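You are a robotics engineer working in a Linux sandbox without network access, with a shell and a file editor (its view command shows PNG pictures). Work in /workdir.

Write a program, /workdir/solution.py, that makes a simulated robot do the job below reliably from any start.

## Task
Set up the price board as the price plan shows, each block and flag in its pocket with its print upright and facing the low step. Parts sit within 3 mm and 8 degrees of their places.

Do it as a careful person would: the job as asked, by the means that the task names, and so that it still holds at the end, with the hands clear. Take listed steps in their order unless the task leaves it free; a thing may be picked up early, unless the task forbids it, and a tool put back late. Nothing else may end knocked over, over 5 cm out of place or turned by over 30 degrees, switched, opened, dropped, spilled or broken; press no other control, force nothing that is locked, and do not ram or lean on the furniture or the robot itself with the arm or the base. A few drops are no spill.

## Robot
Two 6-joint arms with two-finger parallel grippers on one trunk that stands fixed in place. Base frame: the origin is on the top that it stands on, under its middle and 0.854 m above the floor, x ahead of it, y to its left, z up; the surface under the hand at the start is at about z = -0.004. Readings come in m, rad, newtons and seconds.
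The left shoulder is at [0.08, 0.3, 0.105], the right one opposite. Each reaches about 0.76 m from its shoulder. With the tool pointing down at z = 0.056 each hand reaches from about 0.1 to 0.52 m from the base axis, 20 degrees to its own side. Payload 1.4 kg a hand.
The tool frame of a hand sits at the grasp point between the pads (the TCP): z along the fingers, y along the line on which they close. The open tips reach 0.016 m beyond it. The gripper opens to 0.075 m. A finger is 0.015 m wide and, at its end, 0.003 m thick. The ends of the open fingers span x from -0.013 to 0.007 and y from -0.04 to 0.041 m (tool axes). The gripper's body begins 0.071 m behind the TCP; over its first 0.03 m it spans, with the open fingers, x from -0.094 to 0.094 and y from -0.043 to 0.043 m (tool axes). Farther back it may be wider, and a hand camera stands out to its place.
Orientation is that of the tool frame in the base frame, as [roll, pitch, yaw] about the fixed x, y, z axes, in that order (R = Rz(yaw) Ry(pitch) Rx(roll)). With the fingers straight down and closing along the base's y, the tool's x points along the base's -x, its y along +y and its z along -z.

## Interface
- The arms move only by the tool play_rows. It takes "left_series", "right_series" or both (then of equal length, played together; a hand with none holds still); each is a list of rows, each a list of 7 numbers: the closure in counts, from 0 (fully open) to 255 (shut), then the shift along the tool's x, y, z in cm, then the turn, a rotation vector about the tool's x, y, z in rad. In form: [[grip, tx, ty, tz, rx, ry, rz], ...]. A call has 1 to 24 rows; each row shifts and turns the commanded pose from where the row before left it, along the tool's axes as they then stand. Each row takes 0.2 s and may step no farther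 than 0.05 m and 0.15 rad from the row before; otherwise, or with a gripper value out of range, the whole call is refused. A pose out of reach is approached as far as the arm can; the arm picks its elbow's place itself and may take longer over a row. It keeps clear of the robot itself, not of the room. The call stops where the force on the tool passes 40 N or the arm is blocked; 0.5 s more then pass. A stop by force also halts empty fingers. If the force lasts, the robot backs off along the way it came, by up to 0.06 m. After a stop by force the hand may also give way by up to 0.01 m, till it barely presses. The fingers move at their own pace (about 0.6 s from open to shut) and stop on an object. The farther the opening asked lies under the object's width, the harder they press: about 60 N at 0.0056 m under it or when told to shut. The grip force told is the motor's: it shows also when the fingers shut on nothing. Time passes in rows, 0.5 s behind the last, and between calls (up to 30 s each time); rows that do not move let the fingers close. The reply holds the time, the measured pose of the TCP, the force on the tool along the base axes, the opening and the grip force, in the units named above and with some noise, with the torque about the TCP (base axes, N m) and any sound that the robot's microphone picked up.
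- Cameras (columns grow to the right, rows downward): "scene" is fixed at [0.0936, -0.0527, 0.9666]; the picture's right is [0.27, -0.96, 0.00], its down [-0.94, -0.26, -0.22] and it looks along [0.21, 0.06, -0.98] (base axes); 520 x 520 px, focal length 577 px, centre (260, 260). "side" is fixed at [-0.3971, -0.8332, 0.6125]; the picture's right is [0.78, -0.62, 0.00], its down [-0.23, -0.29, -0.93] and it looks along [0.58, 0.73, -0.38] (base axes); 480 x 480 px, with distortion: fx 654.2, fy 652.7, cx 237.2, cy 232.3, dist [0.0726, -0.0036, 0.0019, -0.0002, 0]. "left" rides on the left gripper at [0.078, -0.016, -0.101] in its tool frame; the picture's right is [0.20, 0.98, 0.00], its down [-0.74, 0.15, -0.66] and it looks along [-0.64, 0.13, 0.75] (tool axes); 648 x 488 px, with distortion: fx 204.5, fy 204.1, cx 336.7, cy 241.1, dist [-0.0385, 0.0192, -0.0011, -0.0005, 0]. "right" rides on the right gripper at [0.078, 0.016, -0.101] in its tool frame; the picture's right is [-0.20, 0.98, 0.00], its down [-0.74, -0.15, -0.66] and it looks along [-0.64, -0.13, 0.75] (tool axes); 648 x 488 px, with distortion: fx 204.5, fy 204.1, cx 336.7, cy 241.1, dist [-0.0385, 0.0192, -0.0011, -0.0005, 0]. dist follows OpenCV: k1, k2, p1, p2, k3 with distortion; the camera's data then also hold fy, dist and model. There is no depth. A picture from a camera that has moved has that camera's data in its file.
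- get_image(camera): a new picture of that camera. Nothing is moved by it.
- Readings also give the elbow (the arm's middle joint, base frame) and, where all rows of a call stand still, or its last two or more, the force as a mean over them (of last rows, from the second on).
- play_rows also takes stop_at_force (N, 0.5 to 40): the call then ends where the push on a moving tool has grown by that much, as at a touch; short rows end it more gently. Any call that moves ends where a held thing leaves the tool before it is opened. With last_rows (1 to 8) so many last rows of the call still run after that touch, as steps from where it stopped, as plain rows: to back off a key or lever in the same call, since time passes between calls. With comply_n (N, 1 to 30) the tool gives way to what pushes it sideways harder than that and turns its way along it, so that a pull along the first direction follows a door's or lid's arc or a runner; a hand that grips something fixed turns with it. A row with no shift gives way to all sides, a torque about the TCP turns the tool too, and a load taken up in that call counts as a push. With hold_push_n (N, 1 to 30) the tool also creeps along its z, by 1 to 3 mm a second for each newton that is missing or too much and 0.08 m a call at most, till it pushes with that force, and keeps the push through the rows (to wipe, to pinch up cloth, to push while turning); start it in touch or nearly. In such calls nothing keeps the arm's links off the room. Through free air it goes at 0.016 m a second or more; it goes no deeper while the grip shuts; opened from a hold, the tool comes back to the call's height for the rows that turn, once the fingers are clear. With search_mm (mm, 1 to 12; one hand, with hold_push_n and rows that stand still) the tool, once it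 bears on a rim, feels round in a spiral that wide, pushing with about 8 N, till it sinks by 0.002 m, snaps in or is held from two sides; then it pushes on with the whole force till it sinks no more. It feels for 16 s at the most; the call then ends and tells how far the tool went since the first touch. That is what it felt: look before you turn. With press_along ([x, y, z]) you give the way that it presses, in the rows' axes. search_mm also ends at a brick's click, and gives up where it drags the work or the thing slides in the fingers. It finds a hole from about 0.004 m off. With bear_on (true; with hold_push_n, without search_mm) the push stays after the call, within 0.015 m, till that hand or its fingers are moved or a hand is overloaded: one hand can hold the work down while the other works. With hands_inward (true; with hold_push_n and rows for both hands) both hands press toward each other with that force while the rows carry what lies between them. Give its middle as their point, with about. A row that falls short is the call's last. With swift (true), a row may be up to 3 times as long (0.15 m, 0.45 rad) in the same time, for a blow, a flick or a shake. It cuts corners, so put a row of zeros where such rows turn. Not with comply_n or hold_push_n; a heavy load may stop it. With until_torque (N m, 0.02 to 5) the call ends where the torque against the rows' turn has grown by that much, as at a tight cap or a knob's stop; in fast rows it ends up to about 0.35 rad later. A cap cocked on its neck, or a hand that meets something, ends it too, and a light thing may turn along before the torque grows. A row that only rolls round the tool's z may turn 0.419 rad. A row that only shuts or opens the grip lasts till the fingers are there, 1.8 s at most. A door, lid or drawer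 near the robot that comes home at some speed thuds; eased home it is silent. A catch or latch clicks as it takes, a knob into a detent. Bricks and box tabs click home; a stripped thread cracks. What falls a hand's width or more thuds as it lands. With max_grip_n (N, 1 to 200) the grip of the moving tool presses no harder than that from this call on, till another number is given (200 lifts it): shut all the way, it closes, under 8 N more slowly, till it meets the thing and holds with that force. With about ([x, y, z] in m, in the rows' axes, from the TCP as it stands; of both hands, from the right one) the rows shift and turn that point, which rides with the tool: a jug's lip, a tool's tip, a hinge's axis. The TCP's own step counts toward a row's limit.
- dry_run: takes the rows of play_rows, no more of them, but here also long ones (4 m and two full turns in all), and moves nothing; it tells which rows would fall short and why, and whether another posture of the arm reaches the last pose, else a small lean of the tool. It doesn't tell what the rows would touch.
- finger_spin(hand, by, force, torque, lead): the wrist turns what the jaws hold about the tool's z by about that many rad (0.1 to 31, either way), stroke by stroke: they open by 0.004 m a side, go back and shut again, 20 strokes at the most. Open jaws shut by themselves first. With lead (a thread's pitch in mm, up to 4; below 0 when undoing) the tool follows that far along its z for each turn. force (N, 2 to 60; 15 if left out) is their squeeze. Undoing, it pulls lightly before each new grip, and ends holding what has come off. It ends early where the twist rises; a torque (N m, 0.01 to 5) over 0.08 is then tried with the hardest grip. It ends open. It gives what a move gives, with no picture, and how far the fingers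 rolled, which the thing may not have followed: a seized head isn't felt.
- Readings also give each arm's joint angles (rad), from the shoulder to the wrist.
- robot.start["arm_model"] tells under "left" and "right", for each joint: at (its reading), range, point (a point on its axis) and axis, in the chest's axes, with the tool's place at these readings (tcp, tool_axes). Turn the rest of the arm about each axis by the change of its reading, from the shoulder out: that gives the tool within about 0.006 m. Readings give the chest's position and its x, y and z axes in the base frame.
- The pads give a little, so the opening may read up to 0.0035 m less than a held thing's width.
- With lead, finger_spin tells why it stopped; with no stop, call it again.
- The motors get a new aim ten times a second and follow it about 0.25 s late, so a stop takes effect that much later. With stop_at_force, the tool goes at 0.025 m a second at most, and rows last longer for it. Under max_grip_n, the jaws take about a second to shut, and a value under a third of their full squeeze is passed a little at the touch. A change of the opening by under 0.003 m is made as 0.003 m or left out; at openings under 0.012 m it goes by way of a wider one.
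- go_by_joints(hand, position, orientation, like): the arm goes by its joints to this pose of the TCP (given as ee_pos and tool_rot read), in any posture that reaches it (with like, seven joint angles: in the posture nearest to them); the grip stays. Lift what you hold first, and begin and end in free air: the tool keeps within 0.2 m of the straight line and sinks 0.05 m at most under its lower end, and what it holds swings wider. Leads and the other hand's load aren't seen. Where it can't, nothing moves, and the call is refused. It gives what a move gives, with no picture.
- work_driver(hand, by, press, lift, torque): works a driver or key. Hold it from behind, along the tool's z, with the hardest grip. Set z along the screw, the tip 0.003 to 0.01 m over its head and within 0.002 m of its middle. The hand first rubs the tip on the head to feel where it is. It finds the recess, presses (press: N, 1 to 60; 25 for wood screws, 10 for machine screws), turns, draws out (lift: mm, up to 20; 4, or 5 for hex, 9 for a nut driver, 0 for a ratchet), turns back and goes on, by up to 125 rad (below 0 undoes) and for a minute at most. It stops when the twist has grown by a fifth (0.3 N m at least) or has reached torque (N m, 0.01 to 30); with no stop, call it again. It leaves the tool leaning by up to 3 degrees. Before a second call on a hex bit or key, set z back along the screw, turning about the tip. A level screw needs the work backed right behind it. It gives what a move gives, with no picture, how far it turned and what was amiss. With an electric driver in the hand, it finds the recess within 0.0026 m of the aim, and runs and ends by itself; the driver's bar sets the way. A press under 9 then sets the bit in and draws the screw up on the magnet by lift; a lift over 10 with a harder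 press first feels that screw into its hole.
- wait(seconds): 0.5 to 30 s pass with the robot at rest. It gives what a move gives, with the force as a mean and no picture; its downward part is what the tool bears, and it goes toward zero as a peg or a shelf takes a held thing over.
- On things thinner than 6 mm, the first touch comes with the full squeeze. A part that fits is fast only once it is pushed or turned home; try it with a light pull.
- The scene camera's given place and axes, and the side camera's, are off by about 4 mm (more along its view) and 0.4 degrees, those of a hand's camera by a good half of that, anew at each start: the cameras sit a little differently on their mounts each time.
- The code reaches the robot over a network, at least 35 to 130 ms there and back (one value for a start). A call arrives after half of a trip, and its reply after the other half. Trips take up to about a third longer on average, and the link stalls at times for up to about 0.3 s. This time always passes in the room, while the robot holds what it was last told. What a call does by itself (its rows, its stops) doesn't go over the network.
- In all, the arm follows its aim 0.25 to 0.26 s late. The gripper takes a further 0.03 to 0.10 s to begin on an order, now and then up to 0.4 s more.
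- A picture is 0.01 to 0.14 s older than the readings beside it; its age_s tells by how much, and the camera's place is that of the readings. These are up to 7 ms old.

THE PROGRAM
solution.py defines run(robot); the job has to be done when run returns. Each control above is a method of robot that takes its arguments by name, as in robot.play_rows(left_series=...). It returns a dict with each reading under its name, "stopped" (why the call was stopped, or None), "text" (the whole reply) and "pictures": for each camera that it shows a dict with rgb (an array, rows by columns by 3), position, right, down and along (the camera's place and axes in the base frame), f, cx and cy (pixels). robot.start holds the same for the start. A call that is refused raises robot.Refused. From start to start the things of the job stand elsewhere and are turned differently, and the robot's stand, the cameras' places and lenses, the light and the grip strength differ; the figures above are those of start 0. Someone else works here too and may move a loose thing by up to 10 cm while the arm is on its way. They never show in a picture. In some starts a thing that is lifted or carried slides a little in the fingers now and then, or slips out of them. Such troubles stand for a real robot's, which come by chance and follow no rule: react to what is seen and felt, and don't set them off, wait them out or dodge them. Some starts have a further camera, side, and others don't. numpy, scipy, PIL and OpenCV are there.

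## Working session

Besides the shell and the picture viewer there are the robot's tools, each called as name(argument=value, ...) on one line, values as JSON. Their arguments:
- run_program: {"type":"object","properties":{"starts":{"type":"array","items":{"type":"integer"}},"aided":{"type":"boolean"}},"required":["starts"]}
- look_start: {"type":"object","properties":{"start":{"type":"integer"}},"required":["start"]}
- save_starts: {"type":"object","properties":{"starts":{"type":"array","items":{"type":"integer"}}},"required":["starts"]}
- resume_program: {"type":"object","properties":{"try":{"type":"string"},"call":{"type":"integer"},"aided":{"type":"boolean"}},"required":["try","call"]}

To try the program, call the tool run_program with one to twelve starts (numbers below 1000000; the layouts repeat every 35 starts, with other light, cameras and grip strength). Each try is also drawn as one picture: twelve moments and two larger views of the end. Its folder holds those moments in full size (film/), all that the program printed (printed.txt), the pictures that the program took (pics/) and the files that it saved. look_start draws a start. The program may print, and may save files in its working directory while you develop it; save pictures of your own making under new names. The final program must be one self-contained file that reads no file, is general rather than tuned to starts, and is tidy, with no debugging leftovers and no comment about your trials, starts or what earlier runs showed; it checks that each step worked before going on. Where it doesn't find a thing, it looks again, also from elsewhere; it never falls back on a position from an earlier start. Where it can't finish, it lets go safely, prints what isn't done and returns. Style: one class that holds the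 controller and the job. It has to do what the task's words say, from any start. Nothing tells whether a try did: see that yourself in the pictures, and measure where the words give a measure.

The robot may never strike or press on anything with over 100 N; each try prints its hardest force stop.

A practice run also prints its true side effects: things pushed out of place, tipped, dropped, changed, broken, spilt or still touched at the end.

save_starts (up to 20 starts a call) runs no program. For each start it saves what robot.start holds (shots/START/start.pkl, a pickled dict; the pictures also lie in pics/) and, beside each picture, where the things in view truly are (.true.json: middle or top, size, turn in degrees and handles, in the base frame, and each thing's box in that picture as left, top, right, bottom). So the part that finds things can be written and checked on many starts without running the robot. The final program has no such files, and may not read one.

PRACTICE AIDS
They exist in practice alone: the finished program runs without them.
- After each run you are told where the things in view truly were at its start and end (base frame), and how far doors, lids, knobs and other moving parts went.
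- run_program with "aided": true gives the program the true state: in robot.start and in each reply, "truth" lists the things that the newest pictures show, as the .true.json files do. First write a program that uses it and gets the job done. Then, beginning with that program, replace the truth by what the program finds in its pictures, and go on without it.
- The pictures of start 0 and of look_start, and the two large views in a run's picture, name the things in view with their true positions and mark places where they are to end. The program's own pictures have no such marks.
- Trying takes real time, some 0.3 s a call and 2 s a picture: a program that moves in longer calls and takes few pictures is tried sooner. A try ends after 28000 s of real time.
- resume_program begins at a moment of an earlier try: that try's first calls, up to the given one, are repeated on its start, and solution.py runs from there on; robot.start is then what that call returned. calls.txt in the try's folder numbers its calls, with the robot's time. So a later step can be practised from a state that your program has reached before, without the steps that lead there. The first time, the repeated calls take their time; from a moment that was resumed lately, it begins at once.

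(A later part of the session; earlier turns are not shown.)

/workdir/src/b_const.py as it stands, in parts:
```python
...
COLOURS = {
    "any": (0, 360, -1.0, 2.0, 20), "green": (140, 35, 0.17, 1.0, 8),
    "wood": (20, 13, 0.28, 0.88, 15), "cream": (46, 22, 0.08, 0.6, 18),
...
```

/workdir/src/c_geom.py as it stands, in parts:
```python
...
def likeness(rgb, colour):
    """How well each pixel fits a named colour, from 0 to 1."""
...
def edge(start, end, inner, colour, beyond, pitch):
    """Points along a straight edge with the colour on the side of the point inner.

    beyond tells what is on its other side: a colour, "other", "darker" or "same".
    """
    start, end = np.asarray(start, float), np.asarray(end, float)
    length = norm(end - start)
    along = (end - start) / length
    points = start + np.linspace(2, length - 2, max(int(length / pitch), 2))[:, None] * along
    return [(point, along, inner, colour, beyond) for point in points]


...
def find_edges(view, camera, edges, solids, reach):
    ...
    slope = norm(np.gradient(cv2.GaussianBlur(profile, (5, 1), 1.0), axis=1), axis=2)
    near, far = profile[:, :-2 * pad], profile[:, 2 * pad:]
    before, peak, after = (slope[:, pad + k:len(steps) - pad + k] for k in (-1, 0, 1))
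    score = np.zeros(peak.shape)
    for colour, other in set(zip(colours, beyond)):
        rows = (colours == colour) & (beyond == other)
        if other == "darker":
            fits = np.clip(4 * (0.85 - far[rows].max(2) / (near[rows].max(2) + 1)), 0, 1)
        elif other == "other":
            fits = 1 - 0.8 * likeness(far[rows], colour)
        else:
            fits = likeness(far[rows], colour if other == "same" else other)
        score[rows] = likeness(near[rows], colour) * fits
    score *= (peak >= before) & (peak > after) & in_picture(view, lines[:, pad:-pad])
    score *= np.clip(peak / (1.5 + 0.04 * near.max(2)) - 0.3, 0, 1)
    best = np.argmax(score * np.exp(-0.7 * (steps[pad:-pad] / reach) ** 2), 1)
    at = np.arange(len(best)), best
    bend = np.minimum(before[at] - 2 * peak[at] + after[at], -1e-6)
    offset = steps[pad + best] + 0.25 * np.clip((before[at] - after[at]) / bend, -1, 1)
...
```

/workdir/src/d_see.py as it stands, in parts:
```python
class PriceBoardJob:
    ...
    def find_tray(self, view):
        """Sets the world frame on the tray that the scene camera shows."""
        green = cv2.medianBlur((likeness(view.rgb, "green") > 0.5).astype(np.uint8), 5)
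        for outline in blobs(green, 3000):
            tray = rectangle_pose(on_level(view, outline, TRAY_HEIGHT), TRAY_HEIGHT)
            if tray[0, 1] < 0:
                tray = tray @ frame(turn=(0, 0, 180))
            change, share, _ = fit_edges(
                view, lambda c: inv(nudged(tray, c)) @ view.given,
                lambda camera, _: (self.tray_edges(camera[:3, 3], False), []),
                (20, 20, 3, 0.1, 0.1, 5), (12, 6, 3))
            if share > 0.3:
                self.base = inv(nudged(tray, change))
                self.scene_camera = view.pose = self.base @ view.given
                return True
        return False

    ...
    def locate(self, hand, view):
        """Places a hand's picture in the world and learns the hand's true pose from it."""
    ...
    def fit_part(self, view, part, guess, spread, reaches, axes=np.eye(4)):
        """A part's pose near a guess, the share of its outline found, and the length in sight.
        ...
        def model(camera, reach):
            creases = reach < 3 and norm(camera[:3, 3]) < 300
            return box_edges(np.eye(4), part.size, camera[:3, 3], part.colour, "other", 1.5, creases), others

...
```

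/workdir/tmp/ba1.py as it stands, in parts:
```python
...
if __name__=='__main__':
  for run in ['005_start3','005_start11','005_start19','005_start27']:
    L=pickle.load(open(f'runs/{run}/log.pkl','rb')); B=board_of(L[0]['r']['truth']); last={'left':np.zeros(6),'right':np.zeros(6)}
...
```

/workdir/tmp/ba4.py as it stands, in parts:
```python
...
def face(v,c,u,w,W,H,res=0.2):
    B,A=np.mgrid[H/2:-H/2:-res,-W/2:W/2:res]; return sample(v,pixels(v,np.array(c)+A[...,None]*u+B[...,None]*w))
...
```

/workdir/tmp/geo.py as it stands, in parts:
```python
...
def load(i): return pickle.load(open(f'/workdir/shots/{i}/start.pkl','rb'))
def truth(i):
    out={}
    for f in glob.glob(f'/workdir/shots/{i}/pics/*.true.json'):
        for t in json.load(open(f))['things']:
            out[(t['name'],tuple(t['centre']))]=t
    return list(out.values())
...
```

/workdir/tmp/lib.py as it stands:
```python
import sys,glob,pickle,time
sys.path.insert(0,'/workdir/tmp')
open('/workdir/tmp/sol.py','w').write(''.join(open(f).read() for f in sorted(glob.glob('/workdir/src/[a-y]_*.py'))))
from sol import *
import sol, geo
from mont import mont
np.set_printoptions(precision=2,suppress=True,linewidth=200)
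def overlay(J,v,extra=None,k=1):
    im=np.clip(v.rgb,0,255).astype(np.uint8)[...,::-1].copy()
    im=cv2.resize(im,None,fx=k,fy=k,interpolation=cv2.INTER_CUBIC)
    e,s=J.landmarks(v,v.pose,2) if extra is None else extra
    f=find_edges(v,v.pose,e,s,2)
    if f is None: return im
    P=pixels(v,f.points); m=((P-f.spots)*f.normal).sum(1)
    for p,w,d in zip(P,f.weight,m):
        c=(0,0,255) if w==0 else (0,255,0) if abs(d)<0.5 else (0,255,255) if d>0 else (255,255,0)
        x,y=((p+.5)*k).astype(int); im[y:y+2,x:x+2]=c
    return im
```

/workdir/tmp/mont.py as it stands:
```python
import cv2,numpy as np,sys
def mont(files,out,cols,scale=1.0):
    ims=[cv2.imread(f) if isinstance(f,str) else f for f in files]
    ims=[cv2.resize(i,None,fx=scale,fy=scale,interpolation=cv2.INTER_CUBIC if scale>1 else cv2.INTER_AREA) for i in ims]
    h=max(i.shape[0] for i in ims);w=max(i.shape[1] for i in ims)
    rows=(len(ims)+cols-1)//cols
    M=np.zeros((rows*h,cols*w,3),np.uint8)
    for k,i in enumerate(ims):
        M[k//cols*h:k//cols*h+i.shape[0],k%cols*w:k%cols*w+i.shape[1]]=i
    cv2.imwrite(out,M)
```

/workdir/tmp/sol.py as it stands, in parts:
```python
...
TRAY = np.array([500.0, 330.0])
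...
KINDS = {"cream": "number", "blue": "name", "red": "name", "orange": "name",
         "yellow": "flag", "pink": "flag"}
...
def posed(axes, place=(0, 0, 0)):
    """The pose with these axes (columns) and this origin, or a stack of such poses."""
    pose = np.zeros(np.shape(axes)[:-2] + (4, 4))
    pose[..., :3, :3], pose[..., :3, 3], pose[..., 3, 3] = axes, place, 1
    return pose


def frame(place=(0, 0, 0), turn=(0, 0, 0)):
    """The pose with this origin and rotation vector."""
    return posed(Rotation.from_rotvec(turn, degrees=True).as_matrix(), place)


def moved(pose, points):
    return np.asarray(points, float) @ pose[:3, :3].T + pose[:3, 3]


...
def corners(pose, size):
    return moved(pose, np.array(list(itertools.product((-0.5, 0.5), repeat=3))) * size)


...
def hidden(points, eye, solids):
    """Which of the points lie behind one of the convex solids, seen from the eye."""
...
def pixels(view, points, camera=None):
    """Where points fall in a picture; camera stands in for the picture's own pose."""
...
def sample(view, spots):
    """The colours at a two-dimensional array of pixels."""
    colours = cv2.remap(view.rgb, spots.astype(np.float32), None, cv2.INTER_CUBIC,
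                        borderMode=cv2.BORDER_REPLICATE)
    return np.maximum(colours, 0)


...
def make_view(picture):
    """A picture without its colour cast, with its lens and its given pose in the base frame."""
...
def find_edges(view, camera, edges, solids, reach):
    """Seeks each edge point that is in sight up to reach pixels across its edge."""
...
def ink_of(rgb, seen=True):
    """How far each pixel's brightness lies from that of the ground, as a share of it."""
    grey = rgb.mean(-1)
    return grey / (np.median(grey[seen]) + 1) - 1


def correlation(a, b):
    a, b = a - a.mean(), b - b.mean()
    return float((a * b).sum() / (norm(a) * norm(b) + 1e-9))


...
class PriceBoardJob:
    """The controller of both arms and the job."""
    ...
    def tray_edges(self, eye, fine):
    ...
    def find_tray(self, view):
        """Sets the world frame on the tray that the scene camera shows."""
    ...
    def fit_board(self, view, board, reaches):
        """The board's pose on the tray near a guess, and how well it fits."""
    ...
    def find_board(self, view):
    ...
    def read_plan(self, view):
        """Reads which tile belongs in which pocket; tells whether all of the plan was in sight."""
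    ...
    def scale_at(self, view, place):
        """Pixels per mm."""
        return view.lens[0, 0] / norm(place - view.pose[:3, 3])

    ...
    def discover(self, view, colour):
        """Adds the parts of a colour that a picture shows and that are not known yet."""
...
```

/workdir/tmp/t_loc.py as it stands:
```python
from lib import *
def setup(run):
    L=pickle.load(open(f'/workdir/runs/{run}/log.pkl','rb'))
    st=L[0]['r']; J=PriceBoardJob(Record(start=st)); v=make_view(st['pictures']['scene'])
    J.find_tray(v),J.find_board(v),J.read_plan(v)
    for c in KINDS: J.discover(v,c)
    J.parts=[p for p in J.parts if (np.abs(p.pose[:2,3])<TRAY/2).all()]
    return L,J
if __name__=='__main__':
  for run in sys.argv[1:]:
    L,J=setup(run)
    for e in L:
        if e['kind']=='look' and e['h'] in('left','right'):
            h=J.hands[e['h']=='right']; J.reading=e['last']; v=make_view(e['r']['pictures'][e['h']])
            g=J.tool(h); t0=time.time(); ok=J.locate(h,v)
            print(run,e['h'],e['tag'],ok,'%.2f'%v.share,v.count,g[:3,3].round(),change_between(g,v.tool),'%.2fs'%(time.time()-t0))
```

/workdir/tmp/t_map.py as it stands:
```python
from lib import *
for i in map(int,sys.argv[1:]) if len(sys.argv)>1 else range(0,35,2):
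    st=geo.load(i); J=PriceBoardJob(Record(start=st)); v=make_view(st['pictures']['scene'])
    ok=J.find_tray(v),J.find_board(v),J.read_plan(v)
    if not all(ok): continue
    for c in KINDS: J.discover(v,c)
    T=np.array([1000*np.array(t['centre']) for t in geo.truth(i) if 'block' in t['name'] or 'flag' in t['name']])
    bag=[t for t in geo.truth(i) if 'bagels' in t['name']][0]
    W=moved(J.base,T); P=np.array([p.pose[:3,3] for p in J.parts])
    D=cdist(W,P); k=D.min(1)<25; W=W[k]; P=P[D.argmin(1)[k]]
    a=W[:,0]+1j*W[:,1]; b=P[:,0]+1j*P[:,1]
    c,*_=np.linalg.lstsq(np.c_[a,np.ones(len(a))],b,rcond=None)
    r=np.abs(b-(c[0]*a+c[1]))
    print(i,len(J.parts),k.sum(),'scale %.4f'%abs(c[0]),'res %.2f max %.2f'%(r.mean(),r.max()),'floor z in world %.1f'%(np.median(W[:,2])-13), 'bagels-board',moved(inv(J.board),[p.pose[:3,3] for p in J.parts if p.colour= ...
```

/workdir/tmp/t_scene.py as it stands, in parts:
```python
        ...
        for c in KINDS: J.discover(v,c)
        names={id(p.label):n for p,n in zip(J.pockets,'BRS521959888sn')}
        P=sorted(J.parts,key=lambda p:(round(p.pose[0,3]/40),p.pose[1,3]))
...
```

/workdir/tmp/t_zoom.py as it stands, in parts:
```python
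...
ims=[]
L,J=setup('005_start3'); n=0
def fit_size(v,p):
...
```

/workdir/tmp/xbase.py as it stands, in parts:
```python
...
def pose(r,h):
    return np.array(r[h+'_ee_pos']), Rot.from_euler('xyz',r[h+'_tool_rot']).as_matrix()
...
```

```bash
cd /workdir/tmp && cat > t_prof.py <<'EOF'
from lib import *
from scipy.optimize import least_squares
ims=[]
for i in [0,2,3,5,7,9,11,13,16,19,22,27]:
    st=geo.load(i); J=PriceBoardJob(Record(start=st)); v=make_view(st['pictures']['scene'])
    ok=J.find_tray(v),J.find_board(v),J.read_plan(v)
    for c in KINDS: J.discover(v,c)
    T=np.array([1000*np.array(t['centre']) for t in geo.truth(i) if 'block' in t['name'] or 'flag' in t['name']])
    W=moved(J.base,T); P=np.array([p.pose[:3,3] for p in J.parts])
    D=cdist(W,P); k=D.min(1)<25; W=W[k]; P=P[D.argmin(1)[k]]
    a=W[:,0]+1j*W[:,1]; b=P[:,0]+1j*P[:,1]
    c,*_=np.linalg.lstsq(np.c_[a,np.ones(len(a))],b,rcond=None)
    v.pose=v.pose.copy(); v.pose[2,3]/=abs(c[0])
    J.board,_=J.fit_board(v,J.board,(4,2,2))
    Tr=J.board@frame((-105,64.4,0))
    row=[]
    for ax,side in ((0,-1),(0,1),(1,-1),(1,1)):
        t,d=np.mgrid[-0.45:0.45:100j,-20:20:200j]
        p=np.zeros(t.shape+(3,)); p[...,ax]=side*(TRAY[ax]/2+d); p[...,1-ax]=t*TRAY[1-ax]; p[...,2]=4.5
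        im=sample(v,pixels(v,moved(Tr,p))); im=cv2.blur(im,(1,5))
        im=np.clip(255*(im/255)**0.55,0,255).astype(np.uint8)[...,::-1].copy(); im[:10,100]=(255,0,255); im[-10:,100]=(255,0,255); im[:,:2]=255; im[:1]=255
        ims.append(im)
mont(ims,'m0.png',8,0.9)
EOF
rm -f m0.png; python3 t_prof.py
```

```text
(no output)
```

View /workdir/tmp/m0.png

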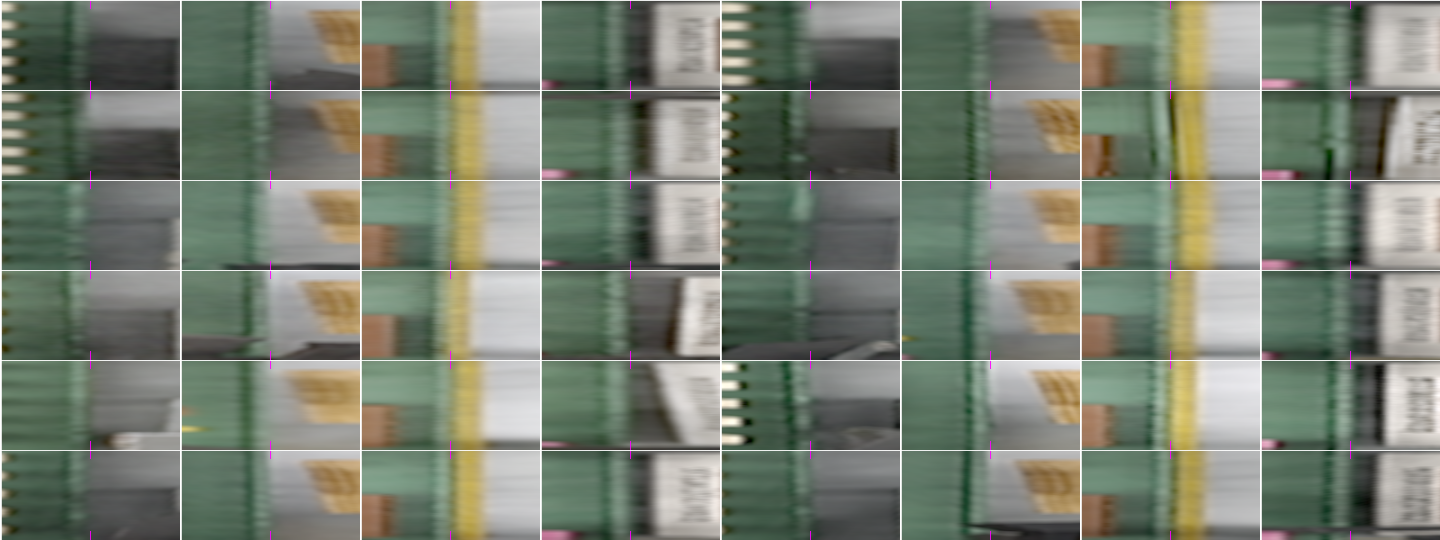

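```bash
cd /workdir && python3 - <<'EOF'
s=open('src/c_geom.py').read()
s=s.replace('''        elif other == "other":
            fits = 1 - 0.8 * likeness(far[rows], colour)
''','''        elif other in ("other", "maybe other"):
            fits = 1 - (1 if other == "other" else 0.8) * likeness(far[rows], colour)
''')
s=s.replace('a colour, "other", "darker" or "same".','a colour, "other", "maybe other", "darker" or "same".')
open('src/c_geom.py','w').write(s)
s=open('src/d_see.py').read()
s=s.replace('part.colour, "other", 1.5, creases)','part.colour, "maybe other", 1.5, creases)')
open('src/d_see.py','w').write(s)
s=open('src/b_const.py').read()
s=s.replace('"green": (140, 35, 0.17','"green": (140, 35, 0.14')
open('src/b_const.py','w').write(s)
EOF
cd tmp; python3 t_map.py $(seq 0 39) | cut -c1-120
```

```text
0 15 14 scale 1.0069 res 0.37 max 0.67 floor z in world 4.3 bagels-board [-201.89  164.34   13.  ] minshare 0.42
1 16 14 scale 1.0018 res 0.34 max 0.67 floor z in world 6.6 bagels-board [-200.35  164.37   13.  ] minshare 0.46
2 16 13 scale 0.9966 res 0.40 max 0.79 floor z in world -2.2 bagels-board [-199.56  163.22   13.  ] minshare 0.57
3 14 13 scale 1.0067 res 0.45 max 0.93 floor z in world 7.4 bagels-board [-201.89  164.91   13.  ] minshare 0.67
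5 14 14 scale 1.0026 res 0.39 max 0.63 floor z in world -1.4 bagels-board [-199.88  164.37   13.  ] minshare 0.85
6 17 14 scale 1.0110 res 0.48 max 0.71 floor z in world 7.9 bagels-board [-202.69  165.37   13.  ] minshare 0.47
7 14 14 scale 1.0089 res 0.40 max 0.91 floor z in world 4.2 bagels-board [-201.67  165.     13.  ] minshare 0.58
9 15 13 scale 0.9967 res 0.39 max 0.88 floor z in world -1.7 bagels-board [-199.51  162.81   13.  ] minshare 0.62
10 15 14 scale 1.0048 res 0.41 max 0.81 floor z in world 3.1 bagels-board [-200.88  164.98   13.  ] minshare 0.59
11 17 14 scale 1.0099 res 0.43 max 1.13 floor z in world 5.9 bagels-board [-201.81  165.43   13.  ] minshare 0.49
12 15 14 scale 1.0104 res 0.34 max 0.61 floor z in world 4.7 bagels-board [-201.97  165.72   13.  ] minshare 0.67
13 15 14 scale 1.0074 res 0.46 max 0.75 floor z in world 5.2 bagels-board [-201.51  164.93   13.  ] minshare 0.69
14 17 14 scale 0.9991 res 0.31 max 0.47 floor z in world -11.6 bagels-board [-199.91  163.44   13.  ] minshare 0.67
15 15 13 scale 1.0089 res 0.39 max 0.62 floor z in world 6.7 bagels-board [-201.97  165.26   13.  ] minshare 0.62
16 14 13 scale 1.0095 res 0.29 max 0.61 floor z in world 3.8 bagels-board [-201.44  165.43   13.  ] minshare 0.65
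17 17 14 scale 1.0119 res 0.34 max 0.84 floor z in world 12.7 bagels-board [-202.42  165.12   13.  ] minshare 0.45
18 15 14 scale 1.0019 res 0.47 max 0.78 floor z in world -0.5 bagels-board [-199.93  163.95   13.  ] minshare 0.71
19 16 14 scale 1.0002 res 0.49 max 0.86 floor z in world -0.5 bagels-board [-200.23  164.55   13.  ] minshare 0.57
20 13 13 scale 1.0104 res 0.52 max 1.04 floor z in world 1.4 bagels-board [-201.83  165.1    13.  ] minshare 0.79
21 15 14 scale 1.0091 res 0.70 max 3.84 floor z in world -0.7 bagels-board [-201.97  165.54   13.  ] minshare 0.66
22 15 14 scale 1.0072 res 0.27 max 0.67 floor z in world 1.7 bagels-board [-201.36  165.16   13.  ] minshare 0.57
23 14 14 scale 1.0081 res 0.37 max 0.56 floor z in world 7.8 bagels-board [-201.86  165.28   13.  ] minshare 0.86
24 14 14 scale 0.9976 res 0.30 max 0.48 floor z in world 3.9 bagels-board [-200.42  163.     13.  ] minshare 0.71
25 18 13 scale 1.0001 res 0.42 max 0.68 floor z in world -1.3 bagels-board [-200.22  163.68   13.  ] minshare 0.34
26 15 14 scale 1.0090 res 0.38 max 0.58 floor z in world 8.2 bagels-board [-201.68  165.32   13.  ] minshare 0.60
27 14 14 scale 1.0078 res 0.48 max 0.80 floor z in world 4.3 bagels-board [-202.    165.52   13.  ] minshare 0.74
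28 15 14 scale 0.9936 res 0.41 max 0.72 floor z in world -9.4 bagels-board [-198.87  162.2    13.  ] minshare 0.62
29 13 13 scale 1.0091 res 0.48 max 1.00 floor z in world 5.7 bagels-board [-201.64  165.06   13.  ] minshare 0.95
30 15 14 scale 0.9977 res 0.40 max 0.59 floor z in world -4.0 bagels-board [-199.57  162.94   13.  ] minshare 0.64
31 14 13 scale 1.0092 res 0.41 max 0.59 floor z in world -1.5 bagels-board [-202.52  165.47   13.  ] minshare 0.60
32 16 14 scale 1.0082 res 0.42 max 0.79 floor z in world 2.8 bagels-board [-201.23  164.91   13.01] minshare 0.64
33 16 14 scale 1.0092 res 0.44 max 0.80 floor z in world -5.4 bagels-board [-201.2   164.98   13.01] minshare 0.46
34 14 14 scale 1.0018 res 0.42 max 0.86 floor z in world 9.3 bagels-board [-201.12  164.24   13.  ] minshare 0.75
35 14 14 scale 1.0016 res 0.38 max 0.61 floor z in world 3.5 bagels-board [-200.02  164.02   13.  ] minshare 0.83
36 18 14 scale 1.0014 res 0.43 max 0.92 floor z in world -2.3 bagels-board [-200.55  164.04   13.  ] minshare 0.45
37 16 14 scale 0.9951 res 0.45 max 0.88 floor z in world -6.2 bagels-board [-199.09  163.58   13.  ] minshare 0.65
38 16 14 scale 0.9968 res 0.38 max 0.73 floor z in world 0.1 bagels-board [-199.14  162.75   13.  ] minshare 0.57
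39 17 13 scale 1.0007 res 0.34 max 0.55 floor z in world 6.0 bagels-board [-200.03  163.61   13.  ] minshare 0.48
```

```bash
cd /workdir/tmp && cat > t_tray2.py <<'EOF'
from lib import *
for i in [3,6,7,11,17,28,19]:
    st=geo.load(i); J=PriceBoardJob(Record(start=st)); v=make_view(st['pictures']['scene'])
    J.find_tray(v)
    f=find_edges(v,v.pose,J.tray_edges(v.pose[:3,3],False),[],5)
    m=((pixels(v,f.points)-f.spots)*f.normal).sum(1)
    s=''
    for ax,side in ((0,-1),(0,1),(1,-1),(1,1)):
        k=(f.points[:,ax]*side>TRAY[ax]/2-0.1); w=f.weight[k]>0
        s+=' | %d/%d '%(w.sum(),k.sum())+(str(np.percentile(m[k][w],[10,50,90]).round(1)) if w.any() else '')
    print(i,s,inv(J.base)[2,3].round(1),v.dist)
EOF
python3 t_tray2.py
```

```text
3  | 55/55 [-1.4 -0.7  0.3] | 54/55 [-1.1 -0.2  1. ] | 83/83 [-0.2  0.1  0.4] | 78/83 [0.  0.2 0.6] -1.5 [0. 0. 0. 0. 0.]
6  | 49/55 [-2.7 -2.2 -0.7] | 54/55 [-0.4 -0.   0.1] | 83/83 [-0.2  0.2  0.5] | 81/83 [-0.1  0.1  0.3] -1.0 [0. 0. 0. 0. 0.]
7  | 53/55 [-0.4 -0.1  0.4] | 54/55 [-1.1 -0.2  0.3] | 83/83 [-0.2  0.1  0.4] | 80/83 [-3.1  0.1  0.5] 1.9 [0. 0. 0. 0. 0.]
11  | 54/55 [-1.9 -1.   0.1] | 47/55 [-0.8 -0.   1. ] | 83/83 [-0.8  0.1  0.4] | 76/83 [-0.1  0.1  0.3] 2.1 [0. 0. 0. 0. 0.]
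17  | 53/55 [-3.1 -2.6  0.7] | 55/55 [-0.6 -0.   0.4] | 83/83 [-0.1  0.1  0.2] | 81/83 [-0.   0.1  0.4] -2.6 [0. 0. 0. 0. 0.]
28  | 51/55 [-0.7  1.2  1.7] | 51/55 [-0.6  0.   0.3] | 83/83 [-0.3 -0.   0.1] | 82/83 [-0.3 -0.1  3.5] 10.3 [0. 0. 0. 0. 0.]
19  | 54/55 [-0.4  0.   0.5] | 54/55 [-0.6 -0.   0.2] | 83/83 [-0.2 -0.   0.1] | 83/83 [-0.6 -0.5  1.4] 9.5 [0. 0. 0. 0. 0.]
```

```bash
cd /workdir/tmp && cat > t_tray3.py <<'EOF'
from lib import *
R=[]
for i in range(40):
    st=geo.load(i); J=PriceBoardJob(Record(start=st)); v=make_view(st['pictures']['scene'])
    ok=J.find_tray(v),J.find_board(v),J.read_plan(v)
    if not all(ok): continue
    J.read_print=lambda *a:None
    for c in KINDS: J.discover(v,c)
    T=np.array([1000*np.array(t['centre']) for t in geo.truth(i) if 'block' in t['name'] or 'flag' in t['name']])
    W=moved(J.base,T); P=np.array([p.pose[:3,3] for p in J.parts])
    D=cdist(W,P); k=D.min(1)<25; W=W[k]; P=P[D.argmin(1)[k]]
    a=W[:,0]+1j*W[:,1]; b=P[:,0]+1j*P[:,1]
    c,*_=np.linalg.lstsq(np.c_[a,np.ones(len(a))],b,rcond=None)
    v.pose=v.pose.copy(); v.pose[2,3]=(v.pose[2,3]-13)/abs(c[0])+13
    J.parts=[]
    J.board,_=J.fit_board(v,J.board,(4,2,2))
    v.pose=inv(J.board@frame((-105,64.4,0)))@v.pose
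    f=find_edges(v,v.pose,J.tray_edges(v.pose[:3,3],False),[],3)
    m=-((pixels(v,f.points)-f.spots)*f.normal).sum(1)/J.scale_at(v,np.zeros(3))
    r=[np.median(m[(f.points[:,ax]*side>TRAY[ax]/2-0.1)&(f.weight>0)]) for ax,side in ((0,-1),(0,1),(1,-1),(1,1))]
    R.append([i,*r,*v.pose[:3,3]])
R=np.array(R); print(R[np.argsort(R[:,6])][::2].round(1)); print(R.mean(0),R.std(0))
EOF
python3 t_tray3.py
```

```text
[[   9.     0.1   -2.2    0.1   -1.   -61.1 -489.5 1241.9]
 [   7.    -1.2   -2.5    1.8   -0.3 -120.8 -395.8 1311.5]
 [  24.     0.6   -0.1    0.3   -1.   -32.9 -389.   966.5]
 [  10.    -0.5   -0.    -0.2    0.1  101.6 -370.3  958.2]
 [  29.    -1.3   -2.1    1.4   -0.4 -139.9 -366.9 1287.6]
 [  38.    -0.1    0.2    0.2   -0.9   59.6 -347.8  990.8]
 [  31.     0.    -0.9    1.8   -0.2  229.1 -346.4  951. ]
 [  27.     0.5   -0.7   -0.    -0.  -117.1 -341.8  986.9]
 [   1.    -0.7    0.     1.5   -0.    59.  -325.9  937.9]
 [  23.    -0.6   -0.1   -0.5   -0.5  -31.2 -324.3  957.4]
 [  15.    -0.     0.     1.7   -0.8  150.6 -305.4  943.5]
 [  35.    -0.4   -0.2   -0.5   -1.    22.7 -291.7  949.5]
 [   6.    -0.    -0.8    1.1   -0.9  127.9 -268.3  980.6]
 [  19.     0.2   -0.5    0.8    0.2   92.7 -259.5  975.6]
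 [  25.    -0.3   -0.5    0.9   -0.6  129.2 -257.1 1001.1]
 [   0.    -0.5   -0.1    1.1   -1.4   23.4 -238.2  957.1]
 [  32.    -0.1   -2.9    0.5   -0.8 -194.1 -227.4  980.1]
 [  12.    -0.2   -0.3    0.6   -1.    31.6 -220.3  992.4]
 [  36.     0.2   -0.3    0.    -0.8  199.2 -192.   932.6]]
[  20.21   -0.39   -0.62    0.71   -0.37    1.29 -307.89  990.07] [ 11.4    0.56   0.83   0.93   1.04 124.95  69.23  87.97]
```

```bash
cd /workdir && python3 - <<'EOF'
s=open('src/d_see.py').read()
s=s.replace("(20, 20, 3, 0.1, 0.1, 5), (12, 6, 3))","(20, 20, 6, 0.4, 0.4, 5), (12, 8, 8))")
open('src/d_see.py','w').write(s)
EOF
cd tmp; python3 t_map.py $(seq 0 39) | awk '{print $1,$5,$7,$14,$16,$17}' | paste - - 
```

```text
0 1.0055 0.42 2.3 [-201.19 165.19	1 1.0002 0.46 6.6 [-200.4 164.24
3 1.0055 0.52 5.2 [-201.32 165.16	5 1.0040 0.40 -2.0 [-199.75 164.95
6 1.0057 0.54 1.6 [-201.07 165.67	7 1.0086 0.37 3.1 [-201.36 165.16
9 1.0002 0.68 2.5 [-200.24 162.49	10 1.0035 0.60 0.9 [-200.46 165.75
11 1.0078 0.41 4.7 [-201.12 165.14	12 1.0059 0.52 -0.6 [-200.79 165.65
13 1.0058 0.48 4.0 [-200.93 164.89	14 0.9983 0.38 -11.5 [-199.7 162.72
15 1.0050 0.40 1.4 [-200.74 165.46	16 1.0096 0.35 4.3 [-201.15 165.63
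17 1.0067 0.48 7.6 [-201.06 165.45	18 1.0016 0.43 0.1 [-200.05 164.12
19 1.0035 0.71 1.4 [-200.71 165.56	20 1.0082 0.50 -1.5 [-200.85 165.12
21 1.0084 0.72 -1.7 [-201.68 165.48	22 1.0061 0.36 0.2 [-200.82 165.43
23 1.0052 0.58 4.7 [-200.89 165.64	24 0.9966 0.39 3.3 [-200.21 162.13
25 1.0035 0.46 0.7 [-200.52 164.47	26 1.0068 0.45 5.5 [-200.65 165.46
27 1.0043 0.56 -0.3 [-200.74 165.48	28 0.9958 0.65 -7.1 [-199.2 162.16
30 0.9952 0.60 -6.0 [-199.15 161.56	31 1.0062 0.37 -5.1 [-201. 165.37
32 1.0079 0.36 2.5 [-200.87 165.	33 1.0068 0.41 -7.0 [-200.76 164.67
34 1.0051 0.50 10.4 [-201.34 165.25	35 1.0054 0.49 5.5 [-200.49 165.64
36 1.0029 0.34 -0.8 [-200.41 164.24	37 0.9984 0.32 -1.1 [-199.94 163.09
38 0.9977 0.36 2.7 [-199.7 162.64	39 1.0058 0.46 10.1 [-200.91 165.63
```

```bash
cd /workdir && sed -i 's/(20, 20, 6, 0.4, 0.4, 5), (12, 8, 8))/(20, 20, 6, 0.1, 0.1, 5), (12, 8, 8))/' src/d_see.py && cd tmp && cat > t_print.py <<'EOF'
from t_loc import *
from collections import defaultdict
acc=defaultdict(list); labs={}
for run in ('005_start3','005_start19','005_start27'):
    L,J=setup(run)
    names={id(p.label):n for p,n in zip(J.pockets,'BRS521959888sn')}; lab={n:p.label for p,n in zip(J.pockets,'BRS521959888sn')}
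    for p in J.parts:
        u,w=moved(inv(J.board),p.pose[:3,3])[:2]+(200,-164)
        p.n={'blue':'B','red':'S','orange':'R','yellow':'s','pink':'n'}.get(p.colour) or ('25888' if u<-90 else '9195')[int(round((w+227)/59))]
        p.pose=frame(p.pose[:3,3])
    for e in L:
        if e['kind']=='look' and e['h'] in('left','right'):
            h=J.hands[e['h']=='right']; J.reading=e['last']; v=make_view(e['r']['pictures'][e['h']])
            if not J.locate(h,v): continue
            for p in J.parts:
                if norm(p.pose[:3,3]-v.pose[:3,3])>270: continue
                pose,sh,ln=J.fit_part(v,p,p.pose,(3,3,2,.1,.1,10),(6,3,2))
                if sh<0.85 or ln<70: continue
                for fi,up in enumerate(((0,1,0),(0,0,1))):
                    nrm=np.cross((1,0,0),up); face=pose@posed(np.array([(1,0,0),up,nrm]).T,nrm*p.size/2)
                    d=v.pose[:3,3]-face[:3,3]
                    if face[:3,2]@d/norm(d)<0.35: continue
                    y,x=np.mgrid[20:-20.1:-0.5,-32:32.1:0.5]; pts=moved(face,np.stack([x,y,0*x],-1))
                    if hidden(corners(pose,p.size),v.pose[:3,3],v.solids).any(): continue
                    acc[p.n,fi].append(sample(v,pixels(v,pts)))
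    labs[run]=lab
ims=[]
for (n,fi),a in sorted(acc.items()):
    m=np.mean(a,0); ims.append(np.clip(m*1.3,0,255).astype(np.uint8)[...,::-1])
    size=np.array(SIZES[KINDS[lab[n].colour]]); k=(np.abs(x)<size[0]/2-1.5)&(np.abs(y)<size[1+fi]/2-1.5)
    ink=ink_of(m,k)[k]; out=[]
    for lb in labs.values():
        rows,cols=lb[n].ink.shape; best=(0,)
        for w in size[0]*np.arange(0.5,1.3,0.02):
            for dy in np.arange(-4,10,0.5):
                at=np.stack([x,dy-y],-1)*cols/w+(cols/2-.5,rows/2-.5)
                c=correlation(ink,cv2.remap(lb[n].ink,at.astype(np.float32),None,cv2.INTER_LINEAR,borderMode=cv2.BORDER_CONSTANT)[k])
                best=max(best,(round(c,2),round(float(w),1),float(dy)))
        out.append(best)
    print(n,fi,len(a),out)
for n in lab: ims.append(np.repeat(np.clip(128+100*lab[n].ink,0,255).astype(np.uint8)[...,None],3,2))
mont(ims,'m0.png',8,1.3)
EOF
rm -f m0.png; python3 t_print.py
```

```text
1 0 26 [(0.96, 18.9, 0.0), (0.98, 18.0, 0.0), (0.96, 18.5, 0.0)]
1 1 4 [(0.87, 14.5, 4.0), (0.86, 14.1, 4.0), (0.86, 14.5, 4.0)]
2 0 17 [(0.95, 19.4, 0.0), (0.97, 18.0, -0.5), (0.94, 19.4, 0.0)]
2 1 6 [(0.8, 15.0, 3.5), (0.79, 14.1, 3.5), (0.77, 15.0, 3.5)]
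5 0 36 [(0.97, 18.9, 0.0), (0.98, 18.5, 0.0), (0.95, 18.9, 0.0)]
5 1 17 [(0.87, 15.0, 3.5), (0.86, 14.5, 3.5), (0.85, 15.0, 3.5)]
8 0 46 [(0.98, 18.9, 0.0), (0.97, 19.4, 0.0), (0.94, 19.4, 0.0)]
8 1 27 [(0.86, 15.0, 4.0), (0.85, 15.0, 3.5), (0.84, 14.5, 3.5)]
9 0 54 [(0.98, 18.9, 0.0), (0.98, 18.9, 0.0), (0.96, 18.9, 0.0)]
9 1 18 [(0.92, 14.5, 4.0), (0.91, 14.5, 4.0), (0.91, 14.5, 4.0)]
B 0 7 [(0.95, 56.4, 0.5), (0.88, 57.6, 0.5), (0.88, 57.6, 0.0)]
B 1 3 [(0.89, 52.8, 4.5), (0.87, 54.0, 4.0), (0.91, 54.0, 4.0)]
R 0 7 [(0.84, 58.8, 1.0), (0.92, 56.4, 0.0), (0.93, 60.0, 0.5)]
R 1 5 [(0.83, 56.4, 5.0), (0.82, 54.0, 4.0), (0.84, 57.6, 4.5)]
S 0 15 [(0.93, 57.6, 0.0), (0.89, 57.6, 0.0), (0.94, 57.6, 0.0)]
S 1 12 [(0.92, 55.2, 4.0), (0.9, 55.2, 4.0), (0.94, 55.2, 4.0)]
n 0 15 [(0.24, 49.6, 0.0), (0.21, 51.2, 6.5), (0.23, 51.2, 5.5)]
n 1 13 [(0.8, 42.4, 6.5), (0.77, 42.4, 6.5), (0.75, 44.0, 6.0)]
s 0 22 [(0.34, 20.8, 9.5), (0.39, 43.2, 9.5), (0.29, 44.0, 9.0)]
s 1 20 [(0.51, 44.0, 6.0), (0.51, 44.0, 6.5), (0.48, 43.2, 6.0)]
```

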